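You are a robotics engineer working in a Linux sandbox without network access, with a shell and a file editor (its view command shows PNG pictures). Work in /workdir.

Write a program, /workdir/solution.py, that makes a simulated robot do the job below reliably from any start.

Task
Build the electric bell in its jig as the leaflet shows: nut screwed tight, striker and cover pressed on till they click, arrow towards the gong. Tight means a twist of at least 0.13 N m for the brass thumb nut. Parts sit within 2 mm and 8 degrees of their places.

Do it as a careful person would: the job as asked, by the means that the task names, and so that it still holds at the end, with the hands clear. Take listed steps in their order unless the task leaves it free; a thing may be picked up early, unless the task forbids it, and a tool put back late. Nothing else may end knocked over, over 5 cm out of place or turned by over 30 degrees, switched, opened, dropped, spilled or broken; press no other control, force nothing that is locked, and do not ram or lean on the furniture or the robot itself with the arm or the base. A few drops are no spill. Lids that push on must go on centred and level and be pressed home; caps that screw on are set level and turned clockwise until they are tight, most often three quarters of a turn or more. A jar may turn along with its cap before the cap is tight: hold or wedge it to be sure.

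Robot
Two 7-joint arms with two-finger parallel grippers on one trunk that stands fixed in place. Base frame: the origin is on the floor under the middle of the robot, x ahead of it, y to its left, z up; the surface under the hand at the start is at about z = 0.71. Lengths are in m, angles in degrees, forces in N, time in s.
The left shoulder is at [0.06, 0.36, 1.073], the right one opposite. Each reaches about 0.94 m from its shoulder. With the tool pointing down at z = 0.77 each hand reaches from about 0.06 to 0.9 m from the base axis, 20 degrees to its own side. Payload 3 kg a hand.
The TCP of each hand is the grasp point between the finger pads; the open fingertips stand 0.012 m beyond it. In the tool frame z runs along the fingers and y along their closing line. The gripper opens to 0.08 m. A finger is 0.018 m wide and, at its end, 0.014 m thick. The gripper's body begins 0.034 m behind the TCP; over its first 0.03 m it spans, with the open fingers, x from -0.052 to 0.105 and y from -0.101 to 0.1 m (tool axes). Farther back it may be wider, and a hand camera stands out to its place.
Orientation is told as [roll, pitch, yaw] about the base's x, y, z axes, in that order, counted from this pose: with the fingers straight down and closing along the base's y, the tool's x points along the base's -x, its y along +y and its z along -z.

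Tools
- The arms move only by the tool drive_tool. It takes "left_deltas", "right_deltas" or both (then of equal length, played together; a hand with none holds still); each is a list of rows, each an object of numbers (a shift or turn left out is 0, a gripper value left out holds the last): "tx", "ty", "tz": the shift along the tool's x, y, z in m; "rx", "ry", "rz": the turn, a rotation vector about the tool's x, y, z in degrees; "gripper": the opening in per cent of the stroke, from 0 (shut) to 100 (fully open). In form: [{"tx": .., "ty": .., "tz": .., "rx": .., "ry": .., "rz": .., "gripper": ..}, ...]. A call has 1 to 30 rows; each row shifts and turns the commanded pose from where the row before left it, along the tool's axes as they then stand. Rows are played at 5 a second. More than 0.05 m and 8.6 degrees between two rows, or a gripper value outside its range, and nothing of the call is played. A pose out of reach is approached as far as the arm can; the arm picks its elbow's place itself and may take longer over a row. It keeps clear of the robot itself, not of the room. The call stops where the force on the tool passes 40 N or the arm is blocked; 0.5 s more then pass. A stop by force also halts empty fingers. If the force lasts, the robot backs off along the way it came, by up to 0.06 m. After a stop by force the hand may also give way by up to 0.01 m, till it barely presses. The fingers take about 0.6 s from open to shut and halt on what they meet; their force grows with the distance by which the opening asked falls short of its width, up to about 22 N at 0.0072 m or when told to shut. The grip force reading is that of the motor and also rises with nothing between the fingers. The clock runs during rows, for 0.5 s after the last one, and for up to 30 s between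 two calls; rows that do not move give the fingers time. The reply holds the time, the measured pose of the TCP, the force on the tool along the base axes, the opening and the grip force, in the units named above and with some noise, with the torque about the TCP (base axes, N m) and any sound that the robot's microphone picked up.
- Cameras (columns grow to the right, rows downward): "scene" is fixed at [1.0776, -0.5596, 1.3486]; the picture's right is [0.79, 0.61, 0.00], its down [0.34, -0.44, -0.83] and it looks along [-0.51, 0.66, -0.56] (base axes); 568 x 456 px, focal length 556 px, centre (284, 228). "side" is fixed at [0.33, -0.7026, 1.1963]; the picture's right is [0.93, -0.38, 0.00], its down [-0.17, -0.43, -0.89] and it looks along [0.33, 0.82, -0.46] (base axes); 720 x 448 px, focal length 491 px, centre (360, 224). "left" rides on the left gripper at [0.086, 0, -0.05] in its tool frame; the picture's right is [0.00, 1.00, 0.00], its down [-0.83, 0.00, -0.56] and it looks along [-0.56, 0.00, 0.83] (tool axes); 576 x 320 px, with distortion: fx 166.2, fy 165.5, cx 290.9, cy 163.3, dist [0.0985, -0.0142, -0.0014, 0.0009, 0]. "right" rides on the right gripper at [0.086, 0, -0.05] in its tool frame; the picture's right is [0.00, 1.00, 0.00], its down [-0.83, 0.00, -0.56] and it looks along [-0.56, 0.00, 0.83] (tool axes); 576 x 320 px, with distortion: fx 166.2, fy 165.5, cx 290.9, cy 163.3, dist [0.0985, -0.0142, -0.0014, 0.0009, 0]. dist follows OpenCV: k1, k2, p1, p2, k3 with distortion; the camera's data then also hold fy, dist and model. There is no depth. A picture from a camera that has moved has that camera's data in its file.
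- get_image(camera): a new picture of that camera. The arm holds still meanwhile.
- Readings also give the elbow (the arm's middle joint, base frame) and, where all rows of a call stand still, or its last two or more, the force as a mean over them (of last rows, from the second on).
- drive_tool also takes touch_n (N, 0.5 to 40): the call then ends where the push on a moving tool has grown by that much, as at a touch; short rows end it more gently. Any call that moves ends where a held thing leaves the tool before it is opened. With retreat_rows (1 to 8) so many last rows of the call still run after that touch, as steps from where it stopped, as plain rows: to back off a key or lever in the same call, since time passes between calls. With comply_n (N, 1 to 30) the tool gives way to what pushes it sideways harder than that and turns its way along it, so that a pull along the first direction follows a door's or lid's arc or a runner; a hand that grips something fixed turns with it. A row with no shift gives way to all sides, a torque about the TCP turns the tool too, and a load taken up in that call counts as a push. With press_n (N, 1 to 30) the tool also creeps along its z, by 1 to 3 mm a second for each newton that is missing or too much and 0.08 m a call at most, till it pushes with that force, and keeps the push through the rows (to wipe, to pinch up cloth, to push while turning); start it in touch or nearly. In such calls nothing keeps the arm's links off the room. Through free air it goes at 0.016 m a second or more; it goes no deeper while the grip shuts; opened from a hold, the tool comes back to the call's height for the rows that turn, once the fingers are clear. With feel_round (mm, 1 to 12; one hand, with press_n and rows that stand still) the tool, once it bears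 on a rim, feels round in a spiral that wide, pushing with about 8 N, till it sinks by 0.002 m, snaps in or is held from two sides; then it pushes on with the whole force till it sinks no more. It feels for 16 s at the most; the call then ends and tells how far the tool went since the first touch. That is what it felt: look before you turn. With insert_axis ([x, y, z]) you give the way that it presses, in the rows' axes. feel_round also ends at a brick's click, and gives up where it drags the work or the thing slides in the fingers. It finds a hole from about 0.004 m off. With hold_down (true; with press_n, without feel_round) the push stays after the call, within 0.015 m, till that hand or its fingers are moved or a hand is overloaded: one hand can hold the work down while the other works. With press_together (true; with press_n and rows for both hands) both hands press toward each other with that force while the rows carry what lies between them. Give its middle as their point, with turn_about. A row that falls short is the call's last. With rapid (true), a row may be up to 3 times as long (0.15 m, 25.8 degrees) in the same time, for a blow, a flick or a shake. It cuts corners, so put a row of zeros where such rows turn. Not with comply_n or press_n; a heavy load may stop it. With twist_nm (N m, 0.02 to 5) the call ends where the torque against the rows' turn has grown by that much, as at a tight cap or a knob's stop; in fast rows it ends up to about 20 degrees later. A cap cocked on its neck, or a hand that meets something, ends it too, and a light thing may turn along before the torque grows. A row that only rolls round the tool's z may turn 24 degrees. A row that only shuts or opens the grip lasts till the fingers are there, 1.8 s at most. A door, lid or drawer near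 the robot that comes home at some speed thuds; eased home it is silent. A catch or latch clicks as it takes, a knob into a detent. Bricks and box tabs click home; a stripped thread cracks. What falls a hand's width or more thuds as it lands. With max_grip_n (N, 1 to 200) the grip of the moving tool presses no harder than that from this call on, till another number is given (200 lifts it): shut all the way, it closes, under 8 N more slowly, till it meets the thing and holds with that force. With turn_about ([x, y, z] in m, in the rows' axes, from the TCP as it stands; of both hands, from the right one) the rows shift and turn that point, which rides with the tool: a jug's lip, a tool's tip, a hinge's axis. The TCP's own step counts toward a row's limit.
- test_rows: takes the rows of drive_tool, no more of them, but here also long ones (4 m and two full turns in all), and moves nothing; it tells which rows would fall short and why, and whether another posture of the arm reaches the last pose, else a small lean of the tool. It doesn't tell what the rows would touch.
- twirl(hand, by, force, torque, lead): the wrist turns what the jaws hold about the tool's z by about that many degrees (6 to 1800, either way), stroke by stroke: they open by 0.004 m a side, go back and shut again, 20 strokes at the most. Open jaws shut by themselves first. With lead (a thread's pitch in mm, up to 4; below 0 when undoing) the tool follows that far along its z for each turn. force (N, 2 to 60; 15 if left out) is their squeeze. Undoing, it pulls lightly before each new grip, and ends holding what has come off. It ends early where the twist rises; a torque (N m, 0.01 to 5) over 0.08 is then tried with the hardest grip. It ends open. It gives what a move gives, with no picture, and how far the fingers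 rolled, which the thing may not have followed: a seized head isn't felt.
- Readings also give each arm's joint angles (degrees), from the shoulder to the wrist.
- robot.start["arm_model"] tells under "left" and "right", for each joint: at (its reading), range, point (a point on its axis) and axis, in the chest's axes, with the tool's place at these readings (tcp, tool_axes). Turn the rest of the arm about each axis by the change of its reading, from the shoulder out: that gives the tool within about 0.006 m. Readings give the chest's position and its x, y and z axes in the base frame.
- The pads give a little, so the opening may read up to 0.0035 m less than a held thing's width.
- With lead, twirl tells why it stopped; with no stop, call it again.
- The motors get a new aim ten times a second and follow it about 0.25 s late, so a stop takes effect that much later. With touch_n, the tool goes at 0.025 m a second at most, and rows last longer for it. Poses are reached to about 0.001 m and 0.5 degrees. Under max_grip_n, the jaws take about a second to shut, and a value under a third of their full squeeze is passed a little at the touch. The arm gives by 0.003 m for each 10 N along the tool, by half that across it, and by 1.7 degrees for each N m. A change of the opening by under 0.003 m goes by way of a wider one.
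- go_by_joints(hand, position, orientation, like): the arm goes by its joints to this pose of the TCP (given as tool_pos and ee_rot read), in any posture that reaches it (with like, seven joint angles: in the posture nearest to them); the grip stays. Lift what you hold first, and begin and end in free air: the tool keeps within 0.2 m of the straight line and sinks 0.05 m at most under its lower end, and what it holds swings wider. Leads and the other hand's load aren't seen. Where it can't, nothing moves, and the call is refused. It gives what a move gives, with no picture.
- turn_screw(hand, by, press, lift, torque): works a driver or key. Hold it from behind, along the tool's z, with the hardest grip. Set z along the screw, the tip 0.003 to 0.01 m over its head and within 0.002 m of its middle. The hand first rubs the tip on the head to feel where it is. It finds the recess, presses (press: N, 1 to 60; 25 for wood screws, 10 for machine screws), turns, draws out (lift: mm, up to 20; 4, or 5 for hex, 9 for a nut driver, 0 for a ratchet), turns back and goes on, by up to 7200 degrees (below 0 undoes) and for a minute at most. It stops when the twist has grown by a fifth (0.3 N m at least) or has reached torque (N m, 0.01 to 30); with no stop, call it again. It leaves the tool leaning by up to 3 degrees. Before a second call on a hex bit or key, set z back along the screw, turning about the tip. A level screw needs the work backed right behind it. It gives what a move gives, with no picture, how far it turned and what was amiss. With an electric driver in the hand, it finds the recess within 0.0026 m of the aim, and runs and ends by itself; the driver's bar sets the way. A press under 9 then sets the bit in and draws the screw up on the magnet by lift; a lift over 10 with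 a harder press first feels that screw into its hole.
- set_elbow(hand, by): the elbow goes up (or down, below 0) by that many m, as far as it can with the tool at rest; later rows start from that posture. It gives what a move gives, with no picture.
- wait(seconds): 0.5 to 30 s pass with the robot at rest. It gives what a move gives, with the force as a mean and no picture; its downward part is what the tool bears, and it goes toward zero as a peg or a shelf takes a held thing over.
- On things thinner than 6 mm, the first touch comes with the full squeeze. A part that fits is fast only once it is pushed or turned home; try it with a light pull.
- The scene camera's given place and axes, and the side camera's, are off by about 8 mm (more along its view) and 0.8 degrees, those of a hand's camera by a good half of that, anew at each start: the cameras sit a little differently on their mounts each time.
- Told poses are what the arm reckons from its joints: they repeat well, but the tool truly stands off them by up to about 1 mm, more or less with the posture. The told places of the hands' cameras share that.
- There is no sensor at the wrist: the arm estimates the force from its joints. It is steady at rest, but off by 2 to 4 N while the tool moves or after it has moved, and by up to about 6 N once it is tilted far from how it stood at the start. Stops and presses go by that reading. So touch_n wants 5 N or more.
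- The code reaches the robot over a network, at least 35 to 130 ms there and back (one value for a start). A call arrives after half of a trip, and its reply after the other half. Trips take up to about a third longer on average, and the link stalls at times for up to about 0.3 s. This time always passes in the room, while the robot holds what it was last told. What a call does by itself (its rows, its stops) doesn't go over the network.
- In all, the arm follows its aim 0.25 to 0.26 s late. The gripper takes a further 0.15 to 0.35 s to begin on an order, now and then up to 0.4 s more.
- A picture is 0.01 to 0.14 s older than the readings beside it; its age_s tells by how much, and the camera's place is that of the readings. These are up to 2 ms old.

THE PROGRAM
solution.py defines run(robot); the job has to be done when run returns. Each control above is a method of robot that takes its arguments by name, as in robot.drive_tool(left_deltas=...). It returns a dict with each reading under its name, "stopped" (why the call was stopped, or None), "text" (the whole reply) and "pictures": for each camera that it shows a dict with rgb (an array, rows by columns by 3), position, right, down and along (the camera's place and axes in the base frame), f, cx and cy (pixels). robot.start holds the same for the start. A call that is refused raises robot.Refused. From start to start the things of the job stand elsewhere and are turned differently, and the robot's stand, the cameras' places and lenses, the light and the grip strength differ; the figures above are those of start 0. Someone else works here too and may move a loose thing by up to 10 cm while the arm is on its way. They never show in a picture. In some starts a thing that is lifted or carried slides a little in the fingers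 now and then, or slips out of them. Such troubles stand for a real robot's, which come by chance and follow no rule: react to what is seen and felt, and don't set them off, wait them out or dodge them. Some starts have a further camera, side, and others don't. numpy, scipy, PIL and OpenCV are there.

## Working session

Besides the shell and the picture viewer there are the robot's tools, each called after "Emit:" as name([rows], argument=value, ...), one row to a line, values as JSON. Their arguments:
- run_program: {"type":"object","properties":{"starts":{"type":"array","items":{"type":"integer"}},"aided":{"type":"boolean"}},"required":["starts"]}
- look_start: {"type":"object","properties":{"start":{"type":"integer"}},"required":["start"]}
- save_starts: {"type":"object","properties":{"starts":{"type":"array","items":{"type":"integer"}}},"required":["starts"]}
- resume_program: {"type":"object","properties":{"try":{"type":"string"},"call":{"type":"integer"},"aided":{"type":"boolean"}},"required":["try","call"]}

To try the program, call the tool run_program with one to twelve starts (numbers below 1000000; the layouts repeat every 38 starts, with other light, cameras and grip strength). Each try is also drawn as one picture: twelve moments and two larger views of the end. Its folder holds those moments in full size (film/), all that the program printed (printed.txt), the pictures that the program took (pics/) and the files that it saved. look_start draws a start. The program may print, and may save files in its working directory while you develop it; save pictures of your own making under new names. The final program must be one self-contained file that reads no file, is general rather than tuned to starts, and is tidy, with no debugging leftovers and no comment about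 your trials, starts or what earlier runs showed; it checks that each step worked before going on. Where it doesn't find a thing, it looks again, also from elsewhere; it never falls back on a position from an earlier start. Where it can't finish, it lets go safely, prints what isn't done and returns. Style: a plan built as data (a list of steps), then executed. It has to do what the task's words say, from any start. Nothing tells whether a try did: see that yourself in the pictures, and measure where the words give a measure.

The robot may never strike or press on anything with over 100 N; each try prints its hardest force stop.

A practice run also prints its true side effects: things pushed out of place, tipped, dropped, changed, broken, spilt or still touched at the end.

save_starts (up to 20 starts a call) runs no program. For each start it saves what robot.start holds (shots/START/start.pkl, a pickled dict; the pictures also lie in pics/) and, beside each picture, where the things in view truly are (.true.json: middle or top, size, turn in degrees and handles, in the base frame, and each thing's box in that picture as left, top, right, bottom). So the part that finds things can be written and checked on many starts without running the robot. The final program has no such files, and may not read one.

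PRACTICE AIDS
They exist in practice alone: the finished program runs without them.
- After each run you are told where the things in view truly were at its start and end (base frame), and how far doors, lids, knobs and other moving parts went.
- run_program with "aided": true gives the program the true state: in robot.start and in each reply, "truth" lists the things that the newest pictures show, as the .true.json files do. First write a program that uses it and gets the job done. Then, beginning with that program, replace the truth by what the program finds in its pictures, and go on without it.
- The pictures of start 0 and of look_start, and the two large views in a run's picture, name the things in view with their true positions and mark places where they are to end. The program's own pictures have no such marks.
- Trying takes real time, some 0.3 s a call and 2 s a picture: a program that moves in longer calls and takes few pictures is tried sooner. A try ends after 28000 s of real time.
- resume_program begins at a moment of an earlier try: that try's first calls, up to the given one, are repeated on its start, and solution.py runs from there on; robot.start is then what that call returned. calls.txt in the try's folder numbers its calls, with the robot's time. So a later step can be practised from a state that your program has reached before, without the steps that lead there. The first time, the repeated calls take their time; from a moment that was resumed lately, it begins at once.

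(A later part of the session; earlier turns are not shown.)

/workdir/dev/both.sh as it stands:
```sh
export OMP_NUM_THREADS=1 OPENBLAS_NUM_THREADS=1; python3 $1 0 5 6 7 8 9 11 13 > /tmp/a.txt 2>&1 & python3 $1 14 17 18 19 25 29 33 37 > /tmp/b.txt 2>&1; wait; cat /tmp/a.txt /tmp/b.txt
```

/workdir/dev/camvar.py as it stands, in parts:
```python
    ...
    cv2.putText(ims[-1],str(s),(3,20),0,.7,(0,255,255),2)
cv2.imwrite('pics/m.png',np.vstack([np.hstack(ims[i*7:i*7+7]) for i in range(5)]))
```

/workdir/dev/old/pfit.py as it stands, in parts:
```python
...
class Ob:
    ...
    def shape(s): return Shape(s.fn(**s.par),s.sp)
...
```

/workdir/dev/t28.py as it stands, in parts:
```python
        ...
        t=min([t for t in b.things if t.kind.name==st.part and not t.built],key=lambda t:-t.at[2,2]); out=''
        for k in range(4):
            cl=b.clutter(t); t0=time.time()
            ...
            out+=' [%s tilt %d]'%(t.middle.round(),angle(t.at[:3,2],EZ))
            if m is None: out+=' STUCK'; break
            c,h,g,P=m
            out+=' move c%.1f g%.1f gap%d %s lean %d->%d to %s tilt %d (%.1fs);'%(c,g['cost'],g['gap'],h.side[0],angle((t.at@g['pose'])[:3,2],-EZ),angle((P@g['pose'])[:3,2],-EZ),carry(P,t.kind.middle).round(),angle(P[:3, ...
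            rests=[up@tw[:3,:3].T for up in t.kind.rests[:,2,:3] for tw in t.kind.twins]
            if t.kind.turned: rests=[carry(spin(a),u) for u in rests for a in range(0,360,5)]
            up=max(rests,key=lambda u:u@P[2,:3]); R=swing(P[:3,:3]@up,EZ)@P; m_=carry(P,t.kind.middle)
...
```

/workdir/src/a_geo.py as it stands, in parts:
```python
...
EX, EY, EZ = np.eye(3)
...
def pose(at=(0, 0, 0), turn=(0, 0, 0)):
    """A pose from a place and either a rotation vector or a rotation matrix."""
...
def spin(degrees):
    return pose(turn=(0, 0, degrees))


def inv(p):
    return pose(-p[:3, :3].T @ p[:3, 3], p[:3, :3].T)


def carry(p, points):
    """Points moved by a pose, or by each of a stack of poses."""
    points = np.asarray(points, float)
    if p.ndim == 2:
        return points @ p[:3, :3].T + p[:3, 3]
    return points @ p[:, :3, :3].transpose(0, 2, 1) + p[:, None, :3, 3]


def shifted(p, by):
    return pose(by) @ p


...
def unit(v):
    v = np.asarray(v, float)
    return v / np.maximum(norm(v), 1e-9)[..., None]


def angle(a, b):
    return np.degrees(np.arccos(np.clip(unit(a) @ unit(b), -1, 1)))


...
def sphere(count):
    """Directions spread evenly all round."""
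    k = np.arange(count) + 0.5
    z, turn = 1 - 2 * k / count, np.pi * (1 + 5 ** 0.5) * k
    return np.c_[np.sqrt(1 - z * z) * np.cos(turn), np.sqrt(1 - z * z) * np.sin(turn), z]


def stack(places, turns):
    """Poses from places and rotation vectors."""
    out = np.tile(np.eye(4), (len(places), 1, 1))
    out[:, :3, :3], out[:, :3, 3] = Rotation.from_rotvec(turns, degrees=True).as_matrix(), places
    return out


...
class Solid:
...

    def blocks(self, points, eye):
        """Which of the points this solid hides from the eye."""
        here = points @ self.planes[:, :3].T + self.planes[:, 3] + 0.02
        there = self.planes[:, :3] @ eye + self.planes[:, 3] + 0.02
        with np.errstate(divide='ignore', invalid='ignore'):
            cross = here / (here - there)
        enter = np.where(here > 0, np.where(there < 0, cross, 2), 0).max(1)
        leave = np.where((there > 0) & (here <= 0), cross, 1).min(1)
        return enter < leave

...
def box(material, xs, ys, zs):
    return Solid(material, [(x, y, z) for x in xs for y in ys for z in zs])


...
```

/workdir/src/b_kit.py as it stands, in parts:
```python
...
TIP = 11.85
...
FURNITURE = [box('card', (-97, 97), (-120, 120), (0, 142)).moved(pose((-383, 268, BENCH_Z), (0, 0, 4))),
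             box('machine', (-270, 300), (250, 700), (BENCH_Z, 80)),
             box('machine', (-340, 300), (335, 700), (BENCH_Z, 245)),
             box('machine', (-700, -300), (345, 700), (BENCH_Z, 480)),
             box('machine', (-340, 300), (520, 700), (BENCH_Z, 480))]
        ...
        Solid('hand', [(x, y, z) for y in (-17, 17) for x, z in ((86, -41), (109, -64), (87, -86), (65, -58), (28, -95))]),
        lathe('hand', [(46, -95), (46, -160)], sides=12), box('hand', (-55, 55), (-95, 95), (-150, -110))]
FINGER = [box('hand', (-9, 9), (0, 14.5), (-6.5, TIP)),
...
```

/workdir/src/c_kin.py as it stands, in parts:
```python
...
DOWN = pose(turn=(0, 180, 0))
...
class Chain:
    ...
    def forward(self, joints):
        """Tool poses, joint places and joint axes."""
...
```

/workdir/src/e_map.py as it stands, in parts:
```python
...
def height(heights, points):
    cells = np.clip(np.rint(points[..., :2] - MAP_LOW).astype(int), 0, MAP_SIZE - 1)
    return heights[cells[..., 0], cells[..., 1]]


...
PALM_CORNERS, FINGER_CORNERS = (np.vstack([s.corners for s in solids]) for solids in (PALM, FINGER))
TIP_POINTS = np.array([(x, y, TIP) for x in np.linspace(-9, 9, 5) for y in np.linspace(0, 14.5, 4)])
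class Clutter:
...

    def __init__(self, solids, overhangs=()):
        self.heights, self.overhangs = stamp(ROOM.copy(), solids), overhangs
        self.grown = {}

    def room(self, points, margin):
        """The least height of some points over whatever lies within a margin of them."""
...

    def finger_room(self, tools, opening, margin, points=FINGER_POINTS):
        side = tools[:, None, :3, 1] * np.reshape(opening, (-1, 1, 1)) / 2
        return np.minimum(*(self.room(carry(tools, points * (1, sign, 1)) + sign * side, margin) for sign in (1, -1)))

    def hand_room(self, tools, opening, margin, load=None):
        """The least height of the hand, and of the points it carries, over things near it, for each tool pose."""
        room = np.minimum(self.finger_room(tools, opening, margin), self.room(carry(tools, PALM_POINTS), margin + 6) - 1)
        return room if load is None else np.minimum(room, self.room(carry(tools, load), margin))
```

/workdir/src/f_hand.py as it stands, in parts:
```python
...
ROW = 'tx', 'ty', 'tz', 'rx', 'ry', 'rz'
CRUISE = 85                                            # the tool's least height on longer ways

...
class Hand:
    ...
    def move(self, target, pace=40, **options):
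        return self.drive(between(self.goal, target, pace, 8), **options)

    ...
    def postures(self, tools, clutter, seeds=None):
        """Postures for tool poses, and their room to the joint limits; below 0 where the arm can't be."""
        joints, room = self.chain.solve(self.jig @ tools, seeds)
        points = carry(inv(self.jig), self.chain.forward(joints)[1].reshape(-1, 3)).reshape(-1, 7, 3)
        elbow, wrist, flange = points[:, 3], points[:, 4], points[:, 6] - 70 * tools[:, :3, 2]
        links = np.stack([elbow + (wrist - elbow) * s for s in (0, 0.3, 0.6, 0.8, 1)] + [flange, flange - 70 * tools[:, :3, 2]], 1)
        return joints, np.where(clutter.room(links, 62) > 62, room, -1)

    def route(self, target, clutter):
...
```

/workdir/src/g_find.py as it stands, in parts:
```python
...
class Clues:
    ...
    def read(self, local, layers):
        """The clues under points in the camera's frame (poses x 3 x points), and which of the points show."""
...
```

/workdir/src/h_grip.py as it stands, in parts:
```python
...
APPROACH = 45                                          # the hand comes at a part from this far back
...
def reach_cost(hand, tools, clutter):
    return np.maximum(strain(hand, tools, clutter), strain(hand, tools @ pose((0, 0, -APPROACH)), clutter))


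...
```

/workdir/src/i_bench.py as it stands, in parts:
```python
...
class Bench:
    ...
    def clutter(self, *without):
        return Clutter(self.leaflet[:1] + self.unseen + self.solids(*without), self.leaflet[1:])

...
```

View /workdir/pics/m.png

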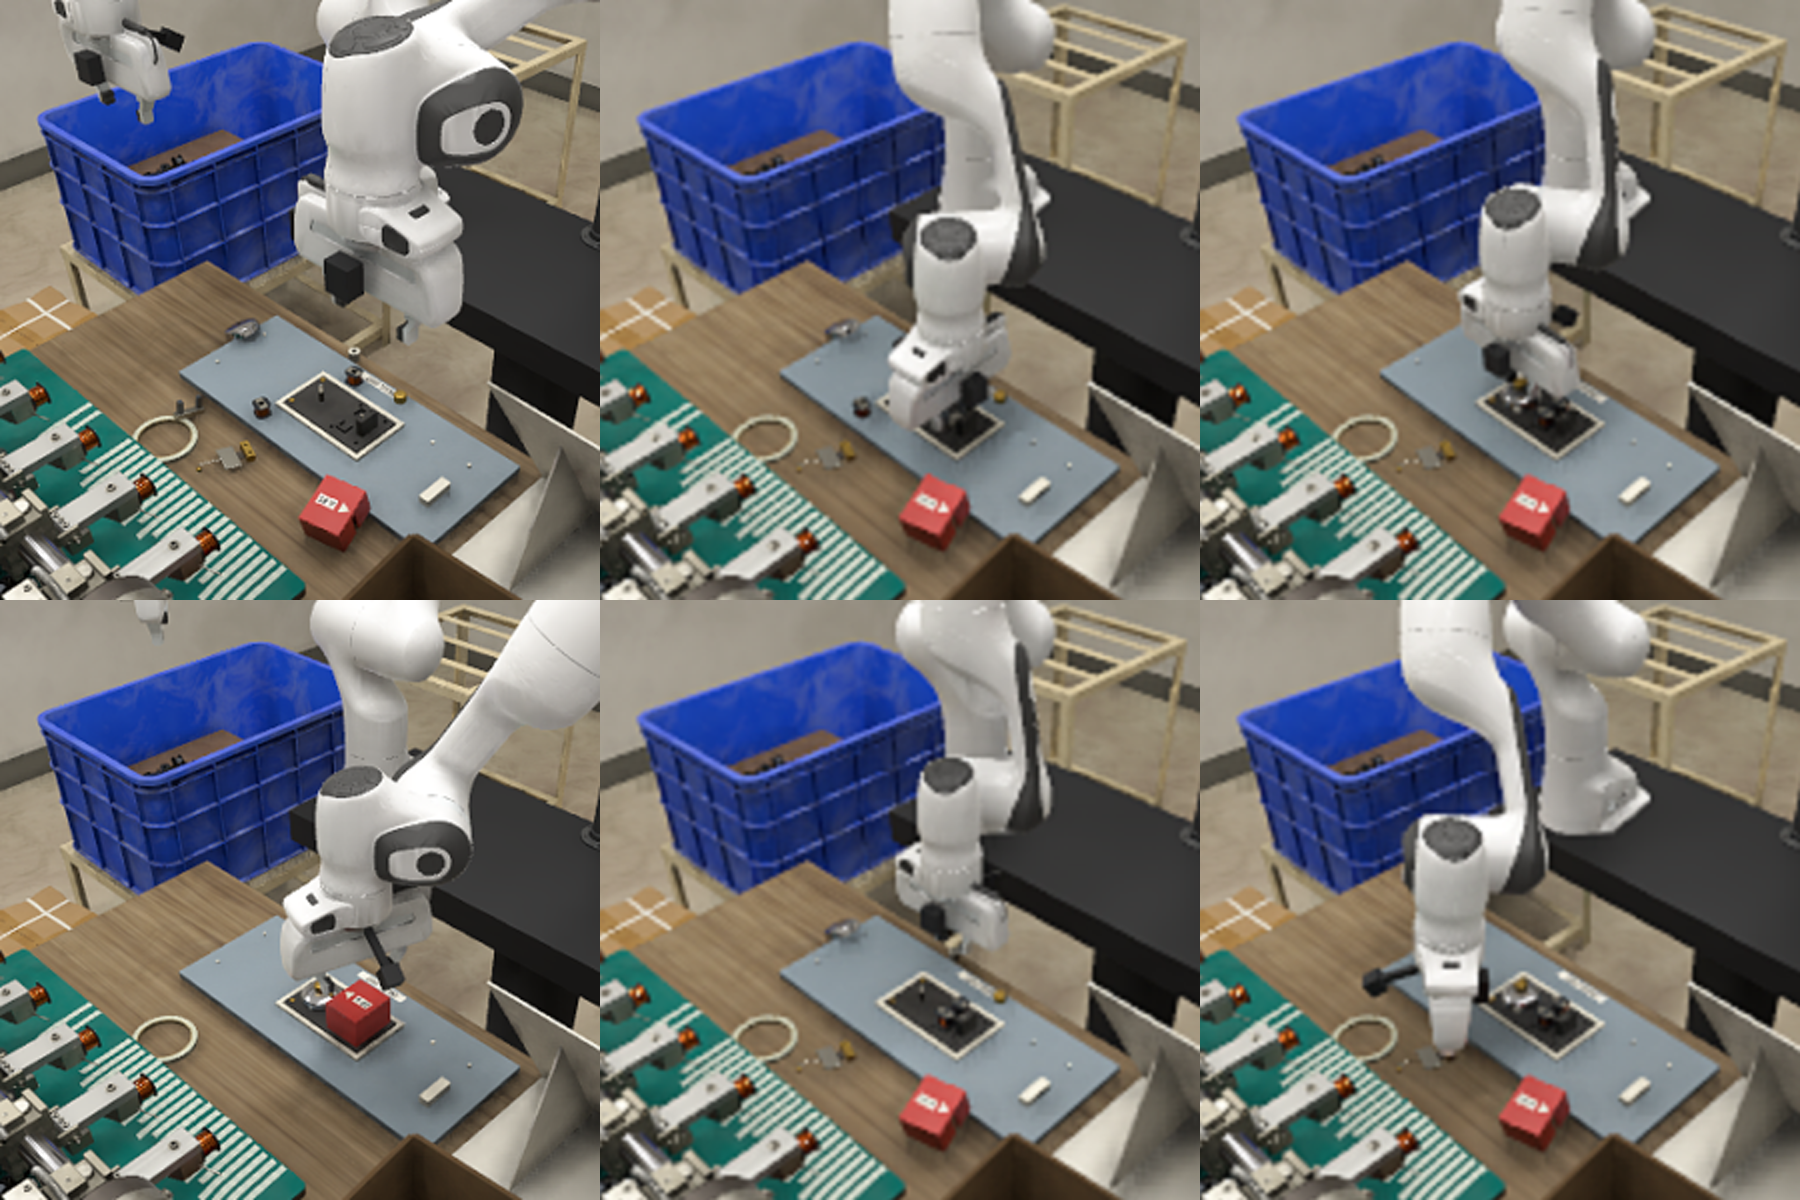

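```bash
cd /workdir && python3 - <<'E'
def sub(f, a, b):
    s=open(f).read(); assert s.count(a)==1, (f,a,s.count(a)); open(f,'w').write(s.replace(a,b))
sub('src/b_kit.py',"box('hand', (-55, 55), (-95, 95), (-150, -110))","box('hand', (-34, 34), (0, 97), (-148, -105))")
sub('src/f_hand.py','''        points = carry(inv(self.jig), self.chain.forward(joints)[1].reshape(-1, 3)).reshape(-1, 7, 3)
        elbow, wrist, flange = points[:, 3], points[:, 4], points[:, 6] - 70 * tools[:, :3, 2]
        links = np.stack([elbow + (wrist - elbow) * s for s in (0, 0.3, 0.6, 0.8, 1)] + [flange, flange - 70 * tools[:, :3, 2]], 1)
        return joints, np.where(clutter.room(links, 62) > 62, room, -1)
''','''        _, points, axes = self.chain.forward(joints)
        elbow, wrist, fork = points[:, 3], points[:, 4], axes[:, 5]
        links = [elbow + (wrist - elbow) * share + aside * fork for share, aside in FOREARM]
        links += [points[:, 6] - back * axes[:, 6] for back in (100, 145)]
        links = carry(inv(self.jig), np.stack(links, 1))
        return joints, np.where(clutter.room(links, 56) > 56, room, -1)
''')
sub('src/f_hand.py',"CRUISE = 85 ","FOREARM = (0, 0), (0.3, 0), (0.55, 40), (0.78, 65), (1, 72), (1, 0)      # balls that fill it: how far along and aside\nCRUISE = 85 ")
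s=open('src/h_grip.py').read()
s+='''

def pushing_move(kind, at, hands, clutter):
    """The best (cost, hand, first pose, last pose) for pushing a part into the open with shut fingers, or None."""
    feet, middle = carry(at, kind.feet), carry(at, kind.middle)
    floor = feet[:, 2].min()
    turns = np.array([spin(heading) @ pose(turn=(side, lean, 0)) @ DOWN
                      for heading in range(0, 360, 15) for lean in (-45, -30, -15, 0, 15, 28) for side in (-20, 0, 20)])
    tips = carry(turns, np.vstack([TIP_POINTS, TIP_POINTS * (1, -1, 1)]))
    tall = cv2.distanceTransform((clutter.heights < 60).astype(np.uint8), cv2.DIST_L2, 5)
    steep = cv2.distanceTransform((clutter.heights < floor + 4).astype(np.uint8), cv2.DIST_L2, 5)
    moves = []
    for heading in range(0, 360, 15):
        way, across = spin(heading)[:3, :2].T
        for length in (25, 45, 70):
            end = middle + length * way
            swept = np.vstack([feet + k * way for k in range(3, length + 1, 6)])
            if (height(clutter.heights, swept) > swept[:, 2] + 2).mean() > 0.002 or end[1] < -80:
                break
            gain = sum(min(height(far, end), most) - min(height(far, middle), most) for far, most in ((tall, 150), (steep, 50)))
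            for aside in (-8, 0, 8):
                ahead = feet[np.abs((feet - middle) @ across - aside) < 20]
                tools = turns.copy()
                tools[:, :3, 3] = (((ahead @ way).min() - 3 - (tips @ way).max(1))[:, None] * way + (middle @ across + aside) * across
                                   + (floor + 2.5 - tips[..., 2].min(1))[:, None] * EZ - TIP * (turns[:, :3, 2] @ across)[:, None] * across)
                tools = tools[(clutter.room(carry(tools, PALM_CORNERS), 7) > 1.3) & (clutter.finger_room(tools, 0, 2, TIP_POINTS) > 1)]
                costs = angle(tools[:, :3, 2], -EZ) / 40 + np.abs(tools[:, 2, 1]) * 2 + 2 * np.maximum(-tools[:, :3, 2] @ way, 0)
                moves += [(cost + abs(aside) / 8 - gain / 15, tool, (length + 3) * way) for cost, tool in zip(costs, tools) if gain > 10]
    moves.sort(key=lambda move: move[0])
    for first in range(0, len(moves), 200):
        costs, tools, ways = (np.array(part) for part in zip(*moves[first:first + 200]))
        backs = tools @ pose((0, 0, -APPROACH))
        for share in (0, 0.3, 0.6, 1):
            for some in (tools, (tools + backs) / 2, backs):
                ok = np.flatnonzero(np.isfinite(costs))
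                costs[ok[clutter.hand_room(stack(share * ways[ok], 0 * ways[ok]) @ some[ok], 0, 1) < 0.3]] = np.inf
        ok = np.isfinite(costs)
        if ok.any():
            tools, ends = tools[ok], stack(ways[ok], 0 * ways[ok]) @ tools[ok]
            totals = [costs[ok] + extra + reach_cost(hand, tools, clutter) + reach_cost(hand, ends, clutter) for hand, extra in hands]
            which, k = np.unravel_index(np.argmin(totals), np.shape(totals))
            if np.isfinite(totals[which][k]):
                return totals[which][k], hands[which][0], tools[k], ends[k]
    return None
'''
open('src/h_grip.py','w').write(s)
s=open('dev/t28.py').read()
s=s.replace("            if m is None: out+=' STUCK'; break\n","""            if m is None:
                q=pushing_move(t.kind,t.at,H,cl)
                if q is None: out+=' STUCK'; break
                out+=' push c%.1f %s by %s z%s (%.1fs);'%(q[0],q[1].side[0],(q[3]-q[2])[:2,3].round(),q[2][:3,2].round(1),time.time()-t0); t.at=shifted(t.at,(q[3]-q[2])[:3,3]*.93); continue
""").replace("range(4)","range(5)")
open('dev/t28.py','w').write(s)
E
cd dev; time bash both.sh t28.py
```

```text
0 coil  [[-218. -127.   -1.] tilt 89] move c2.3 g1.1 gap14 r lean 50->29 to [-140.   10.   12.] tilt 10 (1.4s); direct 2.7
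0 nut  [[284.  -7.  -8.] tilt 179] move c5.2 g4.4 gap14 r lean 50->31 to [140.   0.  11.] tilt 98 (2.2s); [[140.   0.  10.] tilt 90] move c5.6 g5.0 gap14 r lean 15->46 to [140.  -0.  11.] tilt 27 (0.8s); direct 1.9
0 striker  [[-204.   74.    7.] tilt 8] move c2.8 g0.5 gap14 r lean 16->33 to [160.   0.  17.] tilt 8 (0.9s); direct 0.1
5 coil  [[-143. -127.   -1.] tilt 90] move c2.2 g1.1 gap14 r lean 51->29 to [-140.   10.   12.] tilt 10 (1.3s); direct 2.7
5 nut  [[259. -14.  -4.] tilt 80] move c5.7 g4.6 gap14 r lean 25->43 to [160. -10.   9.] tilt 11 (0.9s); direct 1.9
6 yoke  [[-244.  130.  -10.] tilt 95] push c-2.6 r by [63. 36.] z[-0.3  0.3 -0.9] (1.3s); [[-185.  164.  -10.] tilt 95] move c1.9 g0.2 gap14 r lean 4->3 to [150. -40.   5.] tilt 96 (0.8s); [[150. -40.   5.] tilt 96] move c8.3 g5.5 gap14 r lean 21->57 to [150. -40.  16.] tilt 16 (0.6s); direct 0.0
6 coil  [[  11. -114.    2.] tilt 44] move c1.5 g0.3 gap14 r lean 11->39 to [140. -40.  10.] tilt 0 (1.9s); direct 2.7
7 yoke  [[-205.  132.  -10.] tilt 95] move c5.2 g2.1 gap14 r lean 29->28 to [-70. 170. -10.] tilt 96 (0.5s); [[-70. 170. -10.] tilt 96] move c2.3 g0.4 gap14 r lean 8->8 to [-70. 170. -10.] tilt 96 (0.6s); [[-70. 170. -10.] tilt 96] move c2.3 g0.4 gap14 r lean 8->8 to [-70. 170. -10.] tilt 96 (0.8s); [[-70. 170. -10.] tilt 96] move c2.3 g0.4 gap14 r lean 8->8 to [-70. 170. -10.] tilt 96 (0.9s); [[-70. 170. -10.] tilt 96] move c2.3 g0.4 gap14 r lean 8->8 to [-70. 170. -10.] tilt 96 (0.9s);
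7 coil  direct 6.1
7 spacer  [[309. -32.  -6.] tilt 89] move c5.7 g3.8 gap14 r lean 49->31 to [190.  -0.  10.] tilt 8 (1.2s); direct 0.1
8 coil  [[-233. -120.   -2.] tilt 90] move c4.2 g2.7 gap14 r lean 15->49 to [-140.   10.   14.] tilt 25 (1.4s); direct 2.7
9 coil  [[-171.  138.   -3.] tilt 89] move c6.0 g2.8 gap14 r lean 41->36 to [-140.   40.   13.] tilt 95 (0.9s); [[-140.   40.   12.] tilt 90] move c9.0 g5.9 gap8 r lean 21->49 to [140.  10.  14.] tilt 25 (1.0s); direct 2.7
9 striker  direct 6.3
11 yoke  [[-214.  124.    8.] tilt 21] move c2.8 g1.0 gap14 r lean 35->38 to [150.  30.  15.] tilt 6 (0.9s); direct 0.0
11 coil  direct 6.5
11 striker  [[-216.    7.   12.] tilt 16] move c2.5 g0.2 gap14 r lean 4->28 to [160.   0.  17.] tilt 8 (0.6s); direct 0.1
13 coil  [[-162. -120.   -5.] tilt 0] move c1.7 g0.1 gap14 r lean 0->0 to [-140.    0.   10.] tilt 0 (2.4s); direct 2.7
13 coil  direct 4.7
13 striker  [[-218.   34.    9.] tilt 13] move c2.9 g0.5 gap14 r lean 11->33 to [160.   0.  17.] tilt 8 (1.0s); direct 0.1
14 coil  [[ 10. 126.  -2.] tilt 89] move c1.7 g0.9 gap14 r lean 9->0 to [-140.   40.   12.] tilt 90 (1.9s); [[-140.   40.   12.] tilt 90] move c5.1 g2.7 gap14 r lean 14->48 to [-150.  -10.   14.] tilt 25 (1.7s); direct 2.7
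17 yoke  [[-216.  130.  -10.] tilt 96] STUCK
17 coil  [[-211. -117.   -5.] tilt 0] move c1.3 g0.1 gap14 r lean 0->0 to [-140.   10.   10.] tilt 0 (3.5s); direct 2.7
17 coil  [[ -24. -116.   -5.] tilt 0] move c1.3 g0.1 gap14 r lean 0->0 to [-140.   10.   10.] tilt 0 (2.8s); direct 2.7
18 coil  [[-224.   -5.   10.] tilt 0] move c1.2 g0.1 gap14 r lean 5->4 to [-140.   10.   10.] tilt 0 (2.5s); direct 2.7
18 striker  [[-190.   97.    5.] tilt 37] STUCK
19 coil  [[-250.   33.   10.] tilt 0] move c1.6 g0.5 gap14 r lean 30->29 to [-140.   20.   10.] tilt 0 (2.2s); direct 2.7
19 coil  [[133. 172.  -1.] tilt 16] move c1.3 g0.1 gap14 r lean 1->14 to [140.  40.  10.] tilt 0 (1.2s); direct 2.7
19 striker  [[-140.  130.   -8.] tilt 8] STUCK
25 coil  [[-162.  136.   -1.] tilt 90] move c0.8 g0.1 gap14 r lean 14->14 to [-140.   40.   14.] tilt 90 (1.4s); [[-140.   40.   14.] tilt 90] move c2.3 g1.4 gap14 r lean 54->24 to [-140.   40.   12.] tilt 10 (1.0s); direct 2.7
29 coil  [[-218.  123.   -2.] tilt 90] move c1.3 g0.6 gap14 r lean 14->14 to [-140.   40.   12.] tilt 90 (1.0s); [[-140.   40.   12.] tilt 90] move c4.1 g2.7 gap14 r lean 14->48 to [140. -40.  14.] tilt 25 (1.0s); direct 2.7
33 coil  [[-250.  -51.   10.] tilt 0] move c1.6 g0.4 gap14 r lean 25->24 to [-140.   20.   10.] tilt 0 (2.0s); direct 2.7
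33 striker  [[-227.  108.    0.] tilt 0] STUCK
37 coil  [[-237.  142.   -3.] tilt 89] STUCK
real	1m43.236s
user	3m18.249s
sys	0m1.304s
```

```bash
cd /workdir && python3 - <<'E'
def sub(f, a, b):
    s=open(f).read(); assert s.count(a)==1, (f,a,s.count(a)); open(f,'w').write(s.replace(a,b))
sub('src/f_hand.py','''        elbow, wrist, fork = points[:, 3], points[:, 4], axes[:, 5]
        links = [elbow + (wrist - elbow) * share + aside * fork for share, aside in FOREARM]
        links += [points[:, 6] - back * axes[:, 6] for back in (100, 145)]
        links = carry(inv(self.jig), np.stack(links, 1))
        return joints, np.where(clutter.room(links, 56) > 56, room, -1)
''','''        balls = [points[:, 4] - back * axes[:, 4] + aside * axes[:, 5] for back, aside in FOREARM]
        balls += [points[:, 6] - back * axes[:, 6] for back in (90, 130)]
        return joints, np.where(clutter.ball_room(carry(inv(self.jig), np.stack(balls, 1)), 52) > 6, room, -1)
''')
sub('src/f_hand.py',"FOREARM = (0, 0), (0.3, 0), (0.55, 40), (0.78, 65), (1, 72), (1, 0)      # balls that fill it: how far along and aside\n","FOREARM = (310, 0), (230, 0), (160, 40), (80, 68), (0, 78), (0, 0)       # balls that fill it: how far back and aside\n")
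sub('src/e_map.py','''    def finger_room(''','''    def ball_room(self, centres, radius):
        """How far each row of balls keeps from everything."""
        under = centres[:, :, None] + radius * unit([(0, 0, -1), (1, 0, -1), (0, 1, -1), (-1, 0, -1), (0, -1, -1)])
        sides = [solid.distance(centres).min(1) - radius for solid in FURNITURE + self.overhangs]
        return np.min([self.room(under.reshape(len(centres), -1, 3), 8), *sides], 0)

    def finger_room(''')
sub('src/e_map.py',"def __init__(self, solids, overhangs=()):","def __init__(self, solids, overhangs):")
sub('src/a_geo.py','''    def blocks(self''','''    def distance(self, points):
        """The same, but nearly true beside edges and corners too."""
        ways = np.vstack([self.planes[:, :3], sphere(100)])
        return (points @ ways.T - (self.corners @ ways.T).max(0)).max(-1)

    def blocks(self''')
E
cd dev; time bash both.sh t28.py | cut -c1-420
```

```text
0 coil  [[-218. -127.   -1.] tilt 89] move c2.3 g1.1 gap14 r lean 50->29 to [-140.   10.   12.] tilt 10 (1.2s); direct 2.7
0 nut  [[284.  -7.  -8.] tilt 179] move c5.2 g4.4 gap14 r lean 50->31 to [140.   0.  11.] tilt 98 (2.0s); [[140.   0.  10.] tilt 90] move c5.6 g5.0 gap14 r lean 15->46 to [140.  -0.  11.] tilt 27 (0.7s); direct 1.9
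0 striker  [[-204.   74.    7.] tilt 8] move c2.8 g0.5 gap14 r lean 16->33 to [160.   0.  17.] tilt 8 (0.8s); direct 0.1
5 coil  [[-143. -127.   -1.] tilt 90] move c2.2 g1.1 gap14 r lean 51->29 to [-140.   10.   12.] tilt 10 (1.2s); direct 2.7
5 nut  [[259. -14.  -4.] tilt 80] move c5.7 g4.6 gap14 r lean 25->43 to [160. -10.   9.] tilt 11 (1.2s); direct 1.9
6 yoke  [[-244.  130.  -10.] tilt 95] move c2.2 g0.5 gap14 r lean 9->8 to [150. -40.   5.] tilt 96 (0.6s); [[150. -40.   5.] tilt 96] move c8.3 g5.5 gap14 r lean 21->57 to [150. -40.  16.] tilt 16 (0.6s); direct 0.0
6 coil  [[  11. -114.    2.] tilt 44] move c1.5 g0.3 gap14 r lean 11->39 to [140. -40.  10.] tilt 0 (1.9s); direct 2.7
7 yoke  [[-205.  132.  -10.] tilt 95] move c5.2 g2.1 gap14 r lean 29->28 to [-70. 170. -10.] tilt 96 (0.5s); [[-70. 170. -10.] tilt 96] move c2.3 g0.4 gap14 r lean 8->8 to [-70. 170. -10.] tilt 96 (0.9s); [[-70. 170. -10.] tilt 96] move c2.3 g0.4 gap14 r lean 8->8 to [-70. 170. -10.] tilt 96 (0.8s); [[-70. 170. -10.] tilt 96] move c2.3 g0.4 gap14 r lean 8->8 to [-70. 170. -10.] tilt 96 (0.6s); [[-70. 170. -10.] tilt 
7 coil  direct 6.1
7 spacer  [[309. -32.  -6.] tilt 89] move c5.7 g3.8 gap14 r lean 49->31 to [190.  -0.  10.] tilt 8 (1.5s); direct 0.1
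8 coil  [[-233. -120.   -2.] tilt 90] move c4.2 g2.8 gap14 r lean 20->51 to [-140.   10.   13.] tilt 18 (1.3s); direct 2.7
9 coil  [[-171.  138.   -3.] tilt 89] move c6.0 g2.8 gap14 r lean 41->36 to [-140.   40.   13.] tilt 95 (0.9s); [[-140.   40.   12.] tilt 90] move c9.0 g5.9 gap8 r lean 21->49 to [140.  10.  14.] tilt 25 (1.0s); direct 2.7
9 striker  direct 6.3
11 yoke  [[-214.  124.    8.] tilt 21] move c2.8 g1.0 gap14 r lean 35->38 to [150.  30.  15.] tilt 6 (0.7s); direct 0.0
11 coil  direct 6.5
11 striker  [[-216.    7.   12.] tilt 16] move c2.5 g0.2 gap14 r lean 4->28 to [160.   0.  17.] tilt 8 (0.8s); direct 0.1
13 coil  [[-162. -120.   -5.] tilt 0] move c1.7 g0.1 gap14 r lean 0->0 to [-140.    0.   10.] tilt 0 (3.5s); direct 2.7
13 coil  direct 4.7
13 striker  [[-218.   34.    9.] tilt 13] move c2.9 g0.5 gap14 r lean 11->33 to [160.   0.  17.] tilt 8 (0.8s); direct 0.1
14 coil  [[ 10. 126.  -2.] tilt 89] move c1.7 g0.9 gap14 r lean 9->0 to [-140.   40.   12.] tilt 90 (1.1s); [[-140.   40.   12.] tilt 90] move c5.1 g2.7 gap14 r lean 14->48 to [-150.  -10.   14.] tilt 25 (1.1s); direct 2.7
17 yoke  [[-216.  130.  -10.] tilt 96] STUCK
17 coil  [[-211. -117.   -5.] tilt 0] move c1.3 g0.1 gap14 r lean 0->0 to [-140.   10.   10.] tilt 0 (2.2s); direct 2.7
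17 coil  [[ -24. -116.   -5.] tilt 0] move c1.3 g0.1 gap14 r lean 0->0 to [-140.   10.   10.] tilt 0 (2.1s); direct 2.7
18 coil  [[-224.   -5.   10.] tilt 0] move c1.2 g0.1 gap14 r lean 5->4 to [-140.   10.   10.] tilt 0 (2.2s); direct 2.7
18 striker  [[-190.   97.    5.] tilt 37] STUCK
19 coil  [[-250.   33.   10.] tilt 0] move c1.6 g0.5 gap14 r lean 30->29 to [-140.   20.   10.] tilt 0 (2.3s); direct 2.7
19 coil  [[133. 172.  -1.] tilt 16] move c1.3 g0.1 gap14 r lean 1->14 to [140.  40.  10.] tilt 0 (1.3s); direct 2.7
19 striker  [[-140.  130.   -8.] tilt 8] STUCK
25 coil  [[-162.  136.   -1.] tilt 90] move c0.8 g0.1 gap14 r lean 14->14 to [-140.   40.   14.] tilt 90 (1.2s); [[-140.   40.   14.] tilt 90] move c2.3 g1.4 gap14 r lean 54->24 to [-140.   40.   12.] tilt 10 (1.2s); direct 2.7
29 coil  [[-218.  123.   -2.] tilt 90] move c1.0 g0.3 gap14 r lean 19->19 to [-140.   40.   12.] tilt 90 (1.0s); [[-140.   40.   12.] tilt 90] move c4.1 g2.7 gap14 r lean 14->48 to [140. -40.  14.] tilt 25 (1.0s); direct 2.7
33 coil  [[-250.  -51.   10.] tilt 0] move c1.6 g0.4 gap14 r lean 25->24 to [-140.   20.   10.] tilt 0 (2.0s); direct 2.7
33 striker  [[-227.  108.    0.] tilt 0] STUCK
37 coil  [[-237.  142.   -3.] tilt 89] STUCK
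real	1m36.836s
user	3m8.009s
sys	0m1.104s
```

```bash
cd /workdir; ls; wc -l src/*.py
```

```text
dev
pics
runs
shots
solution.py
src
start0
tab.py
tab.txt
  221 src/a_geo.py
   74 src/b_kit.py
   67 src/c_kin.py
  185 src/d_view.py
   70 src/e_map.py
  143 src/f_hand.py
  281 src/g_find.py
  256 src/h_grip.py
  122 src/i_bench.py
 1419 total
```

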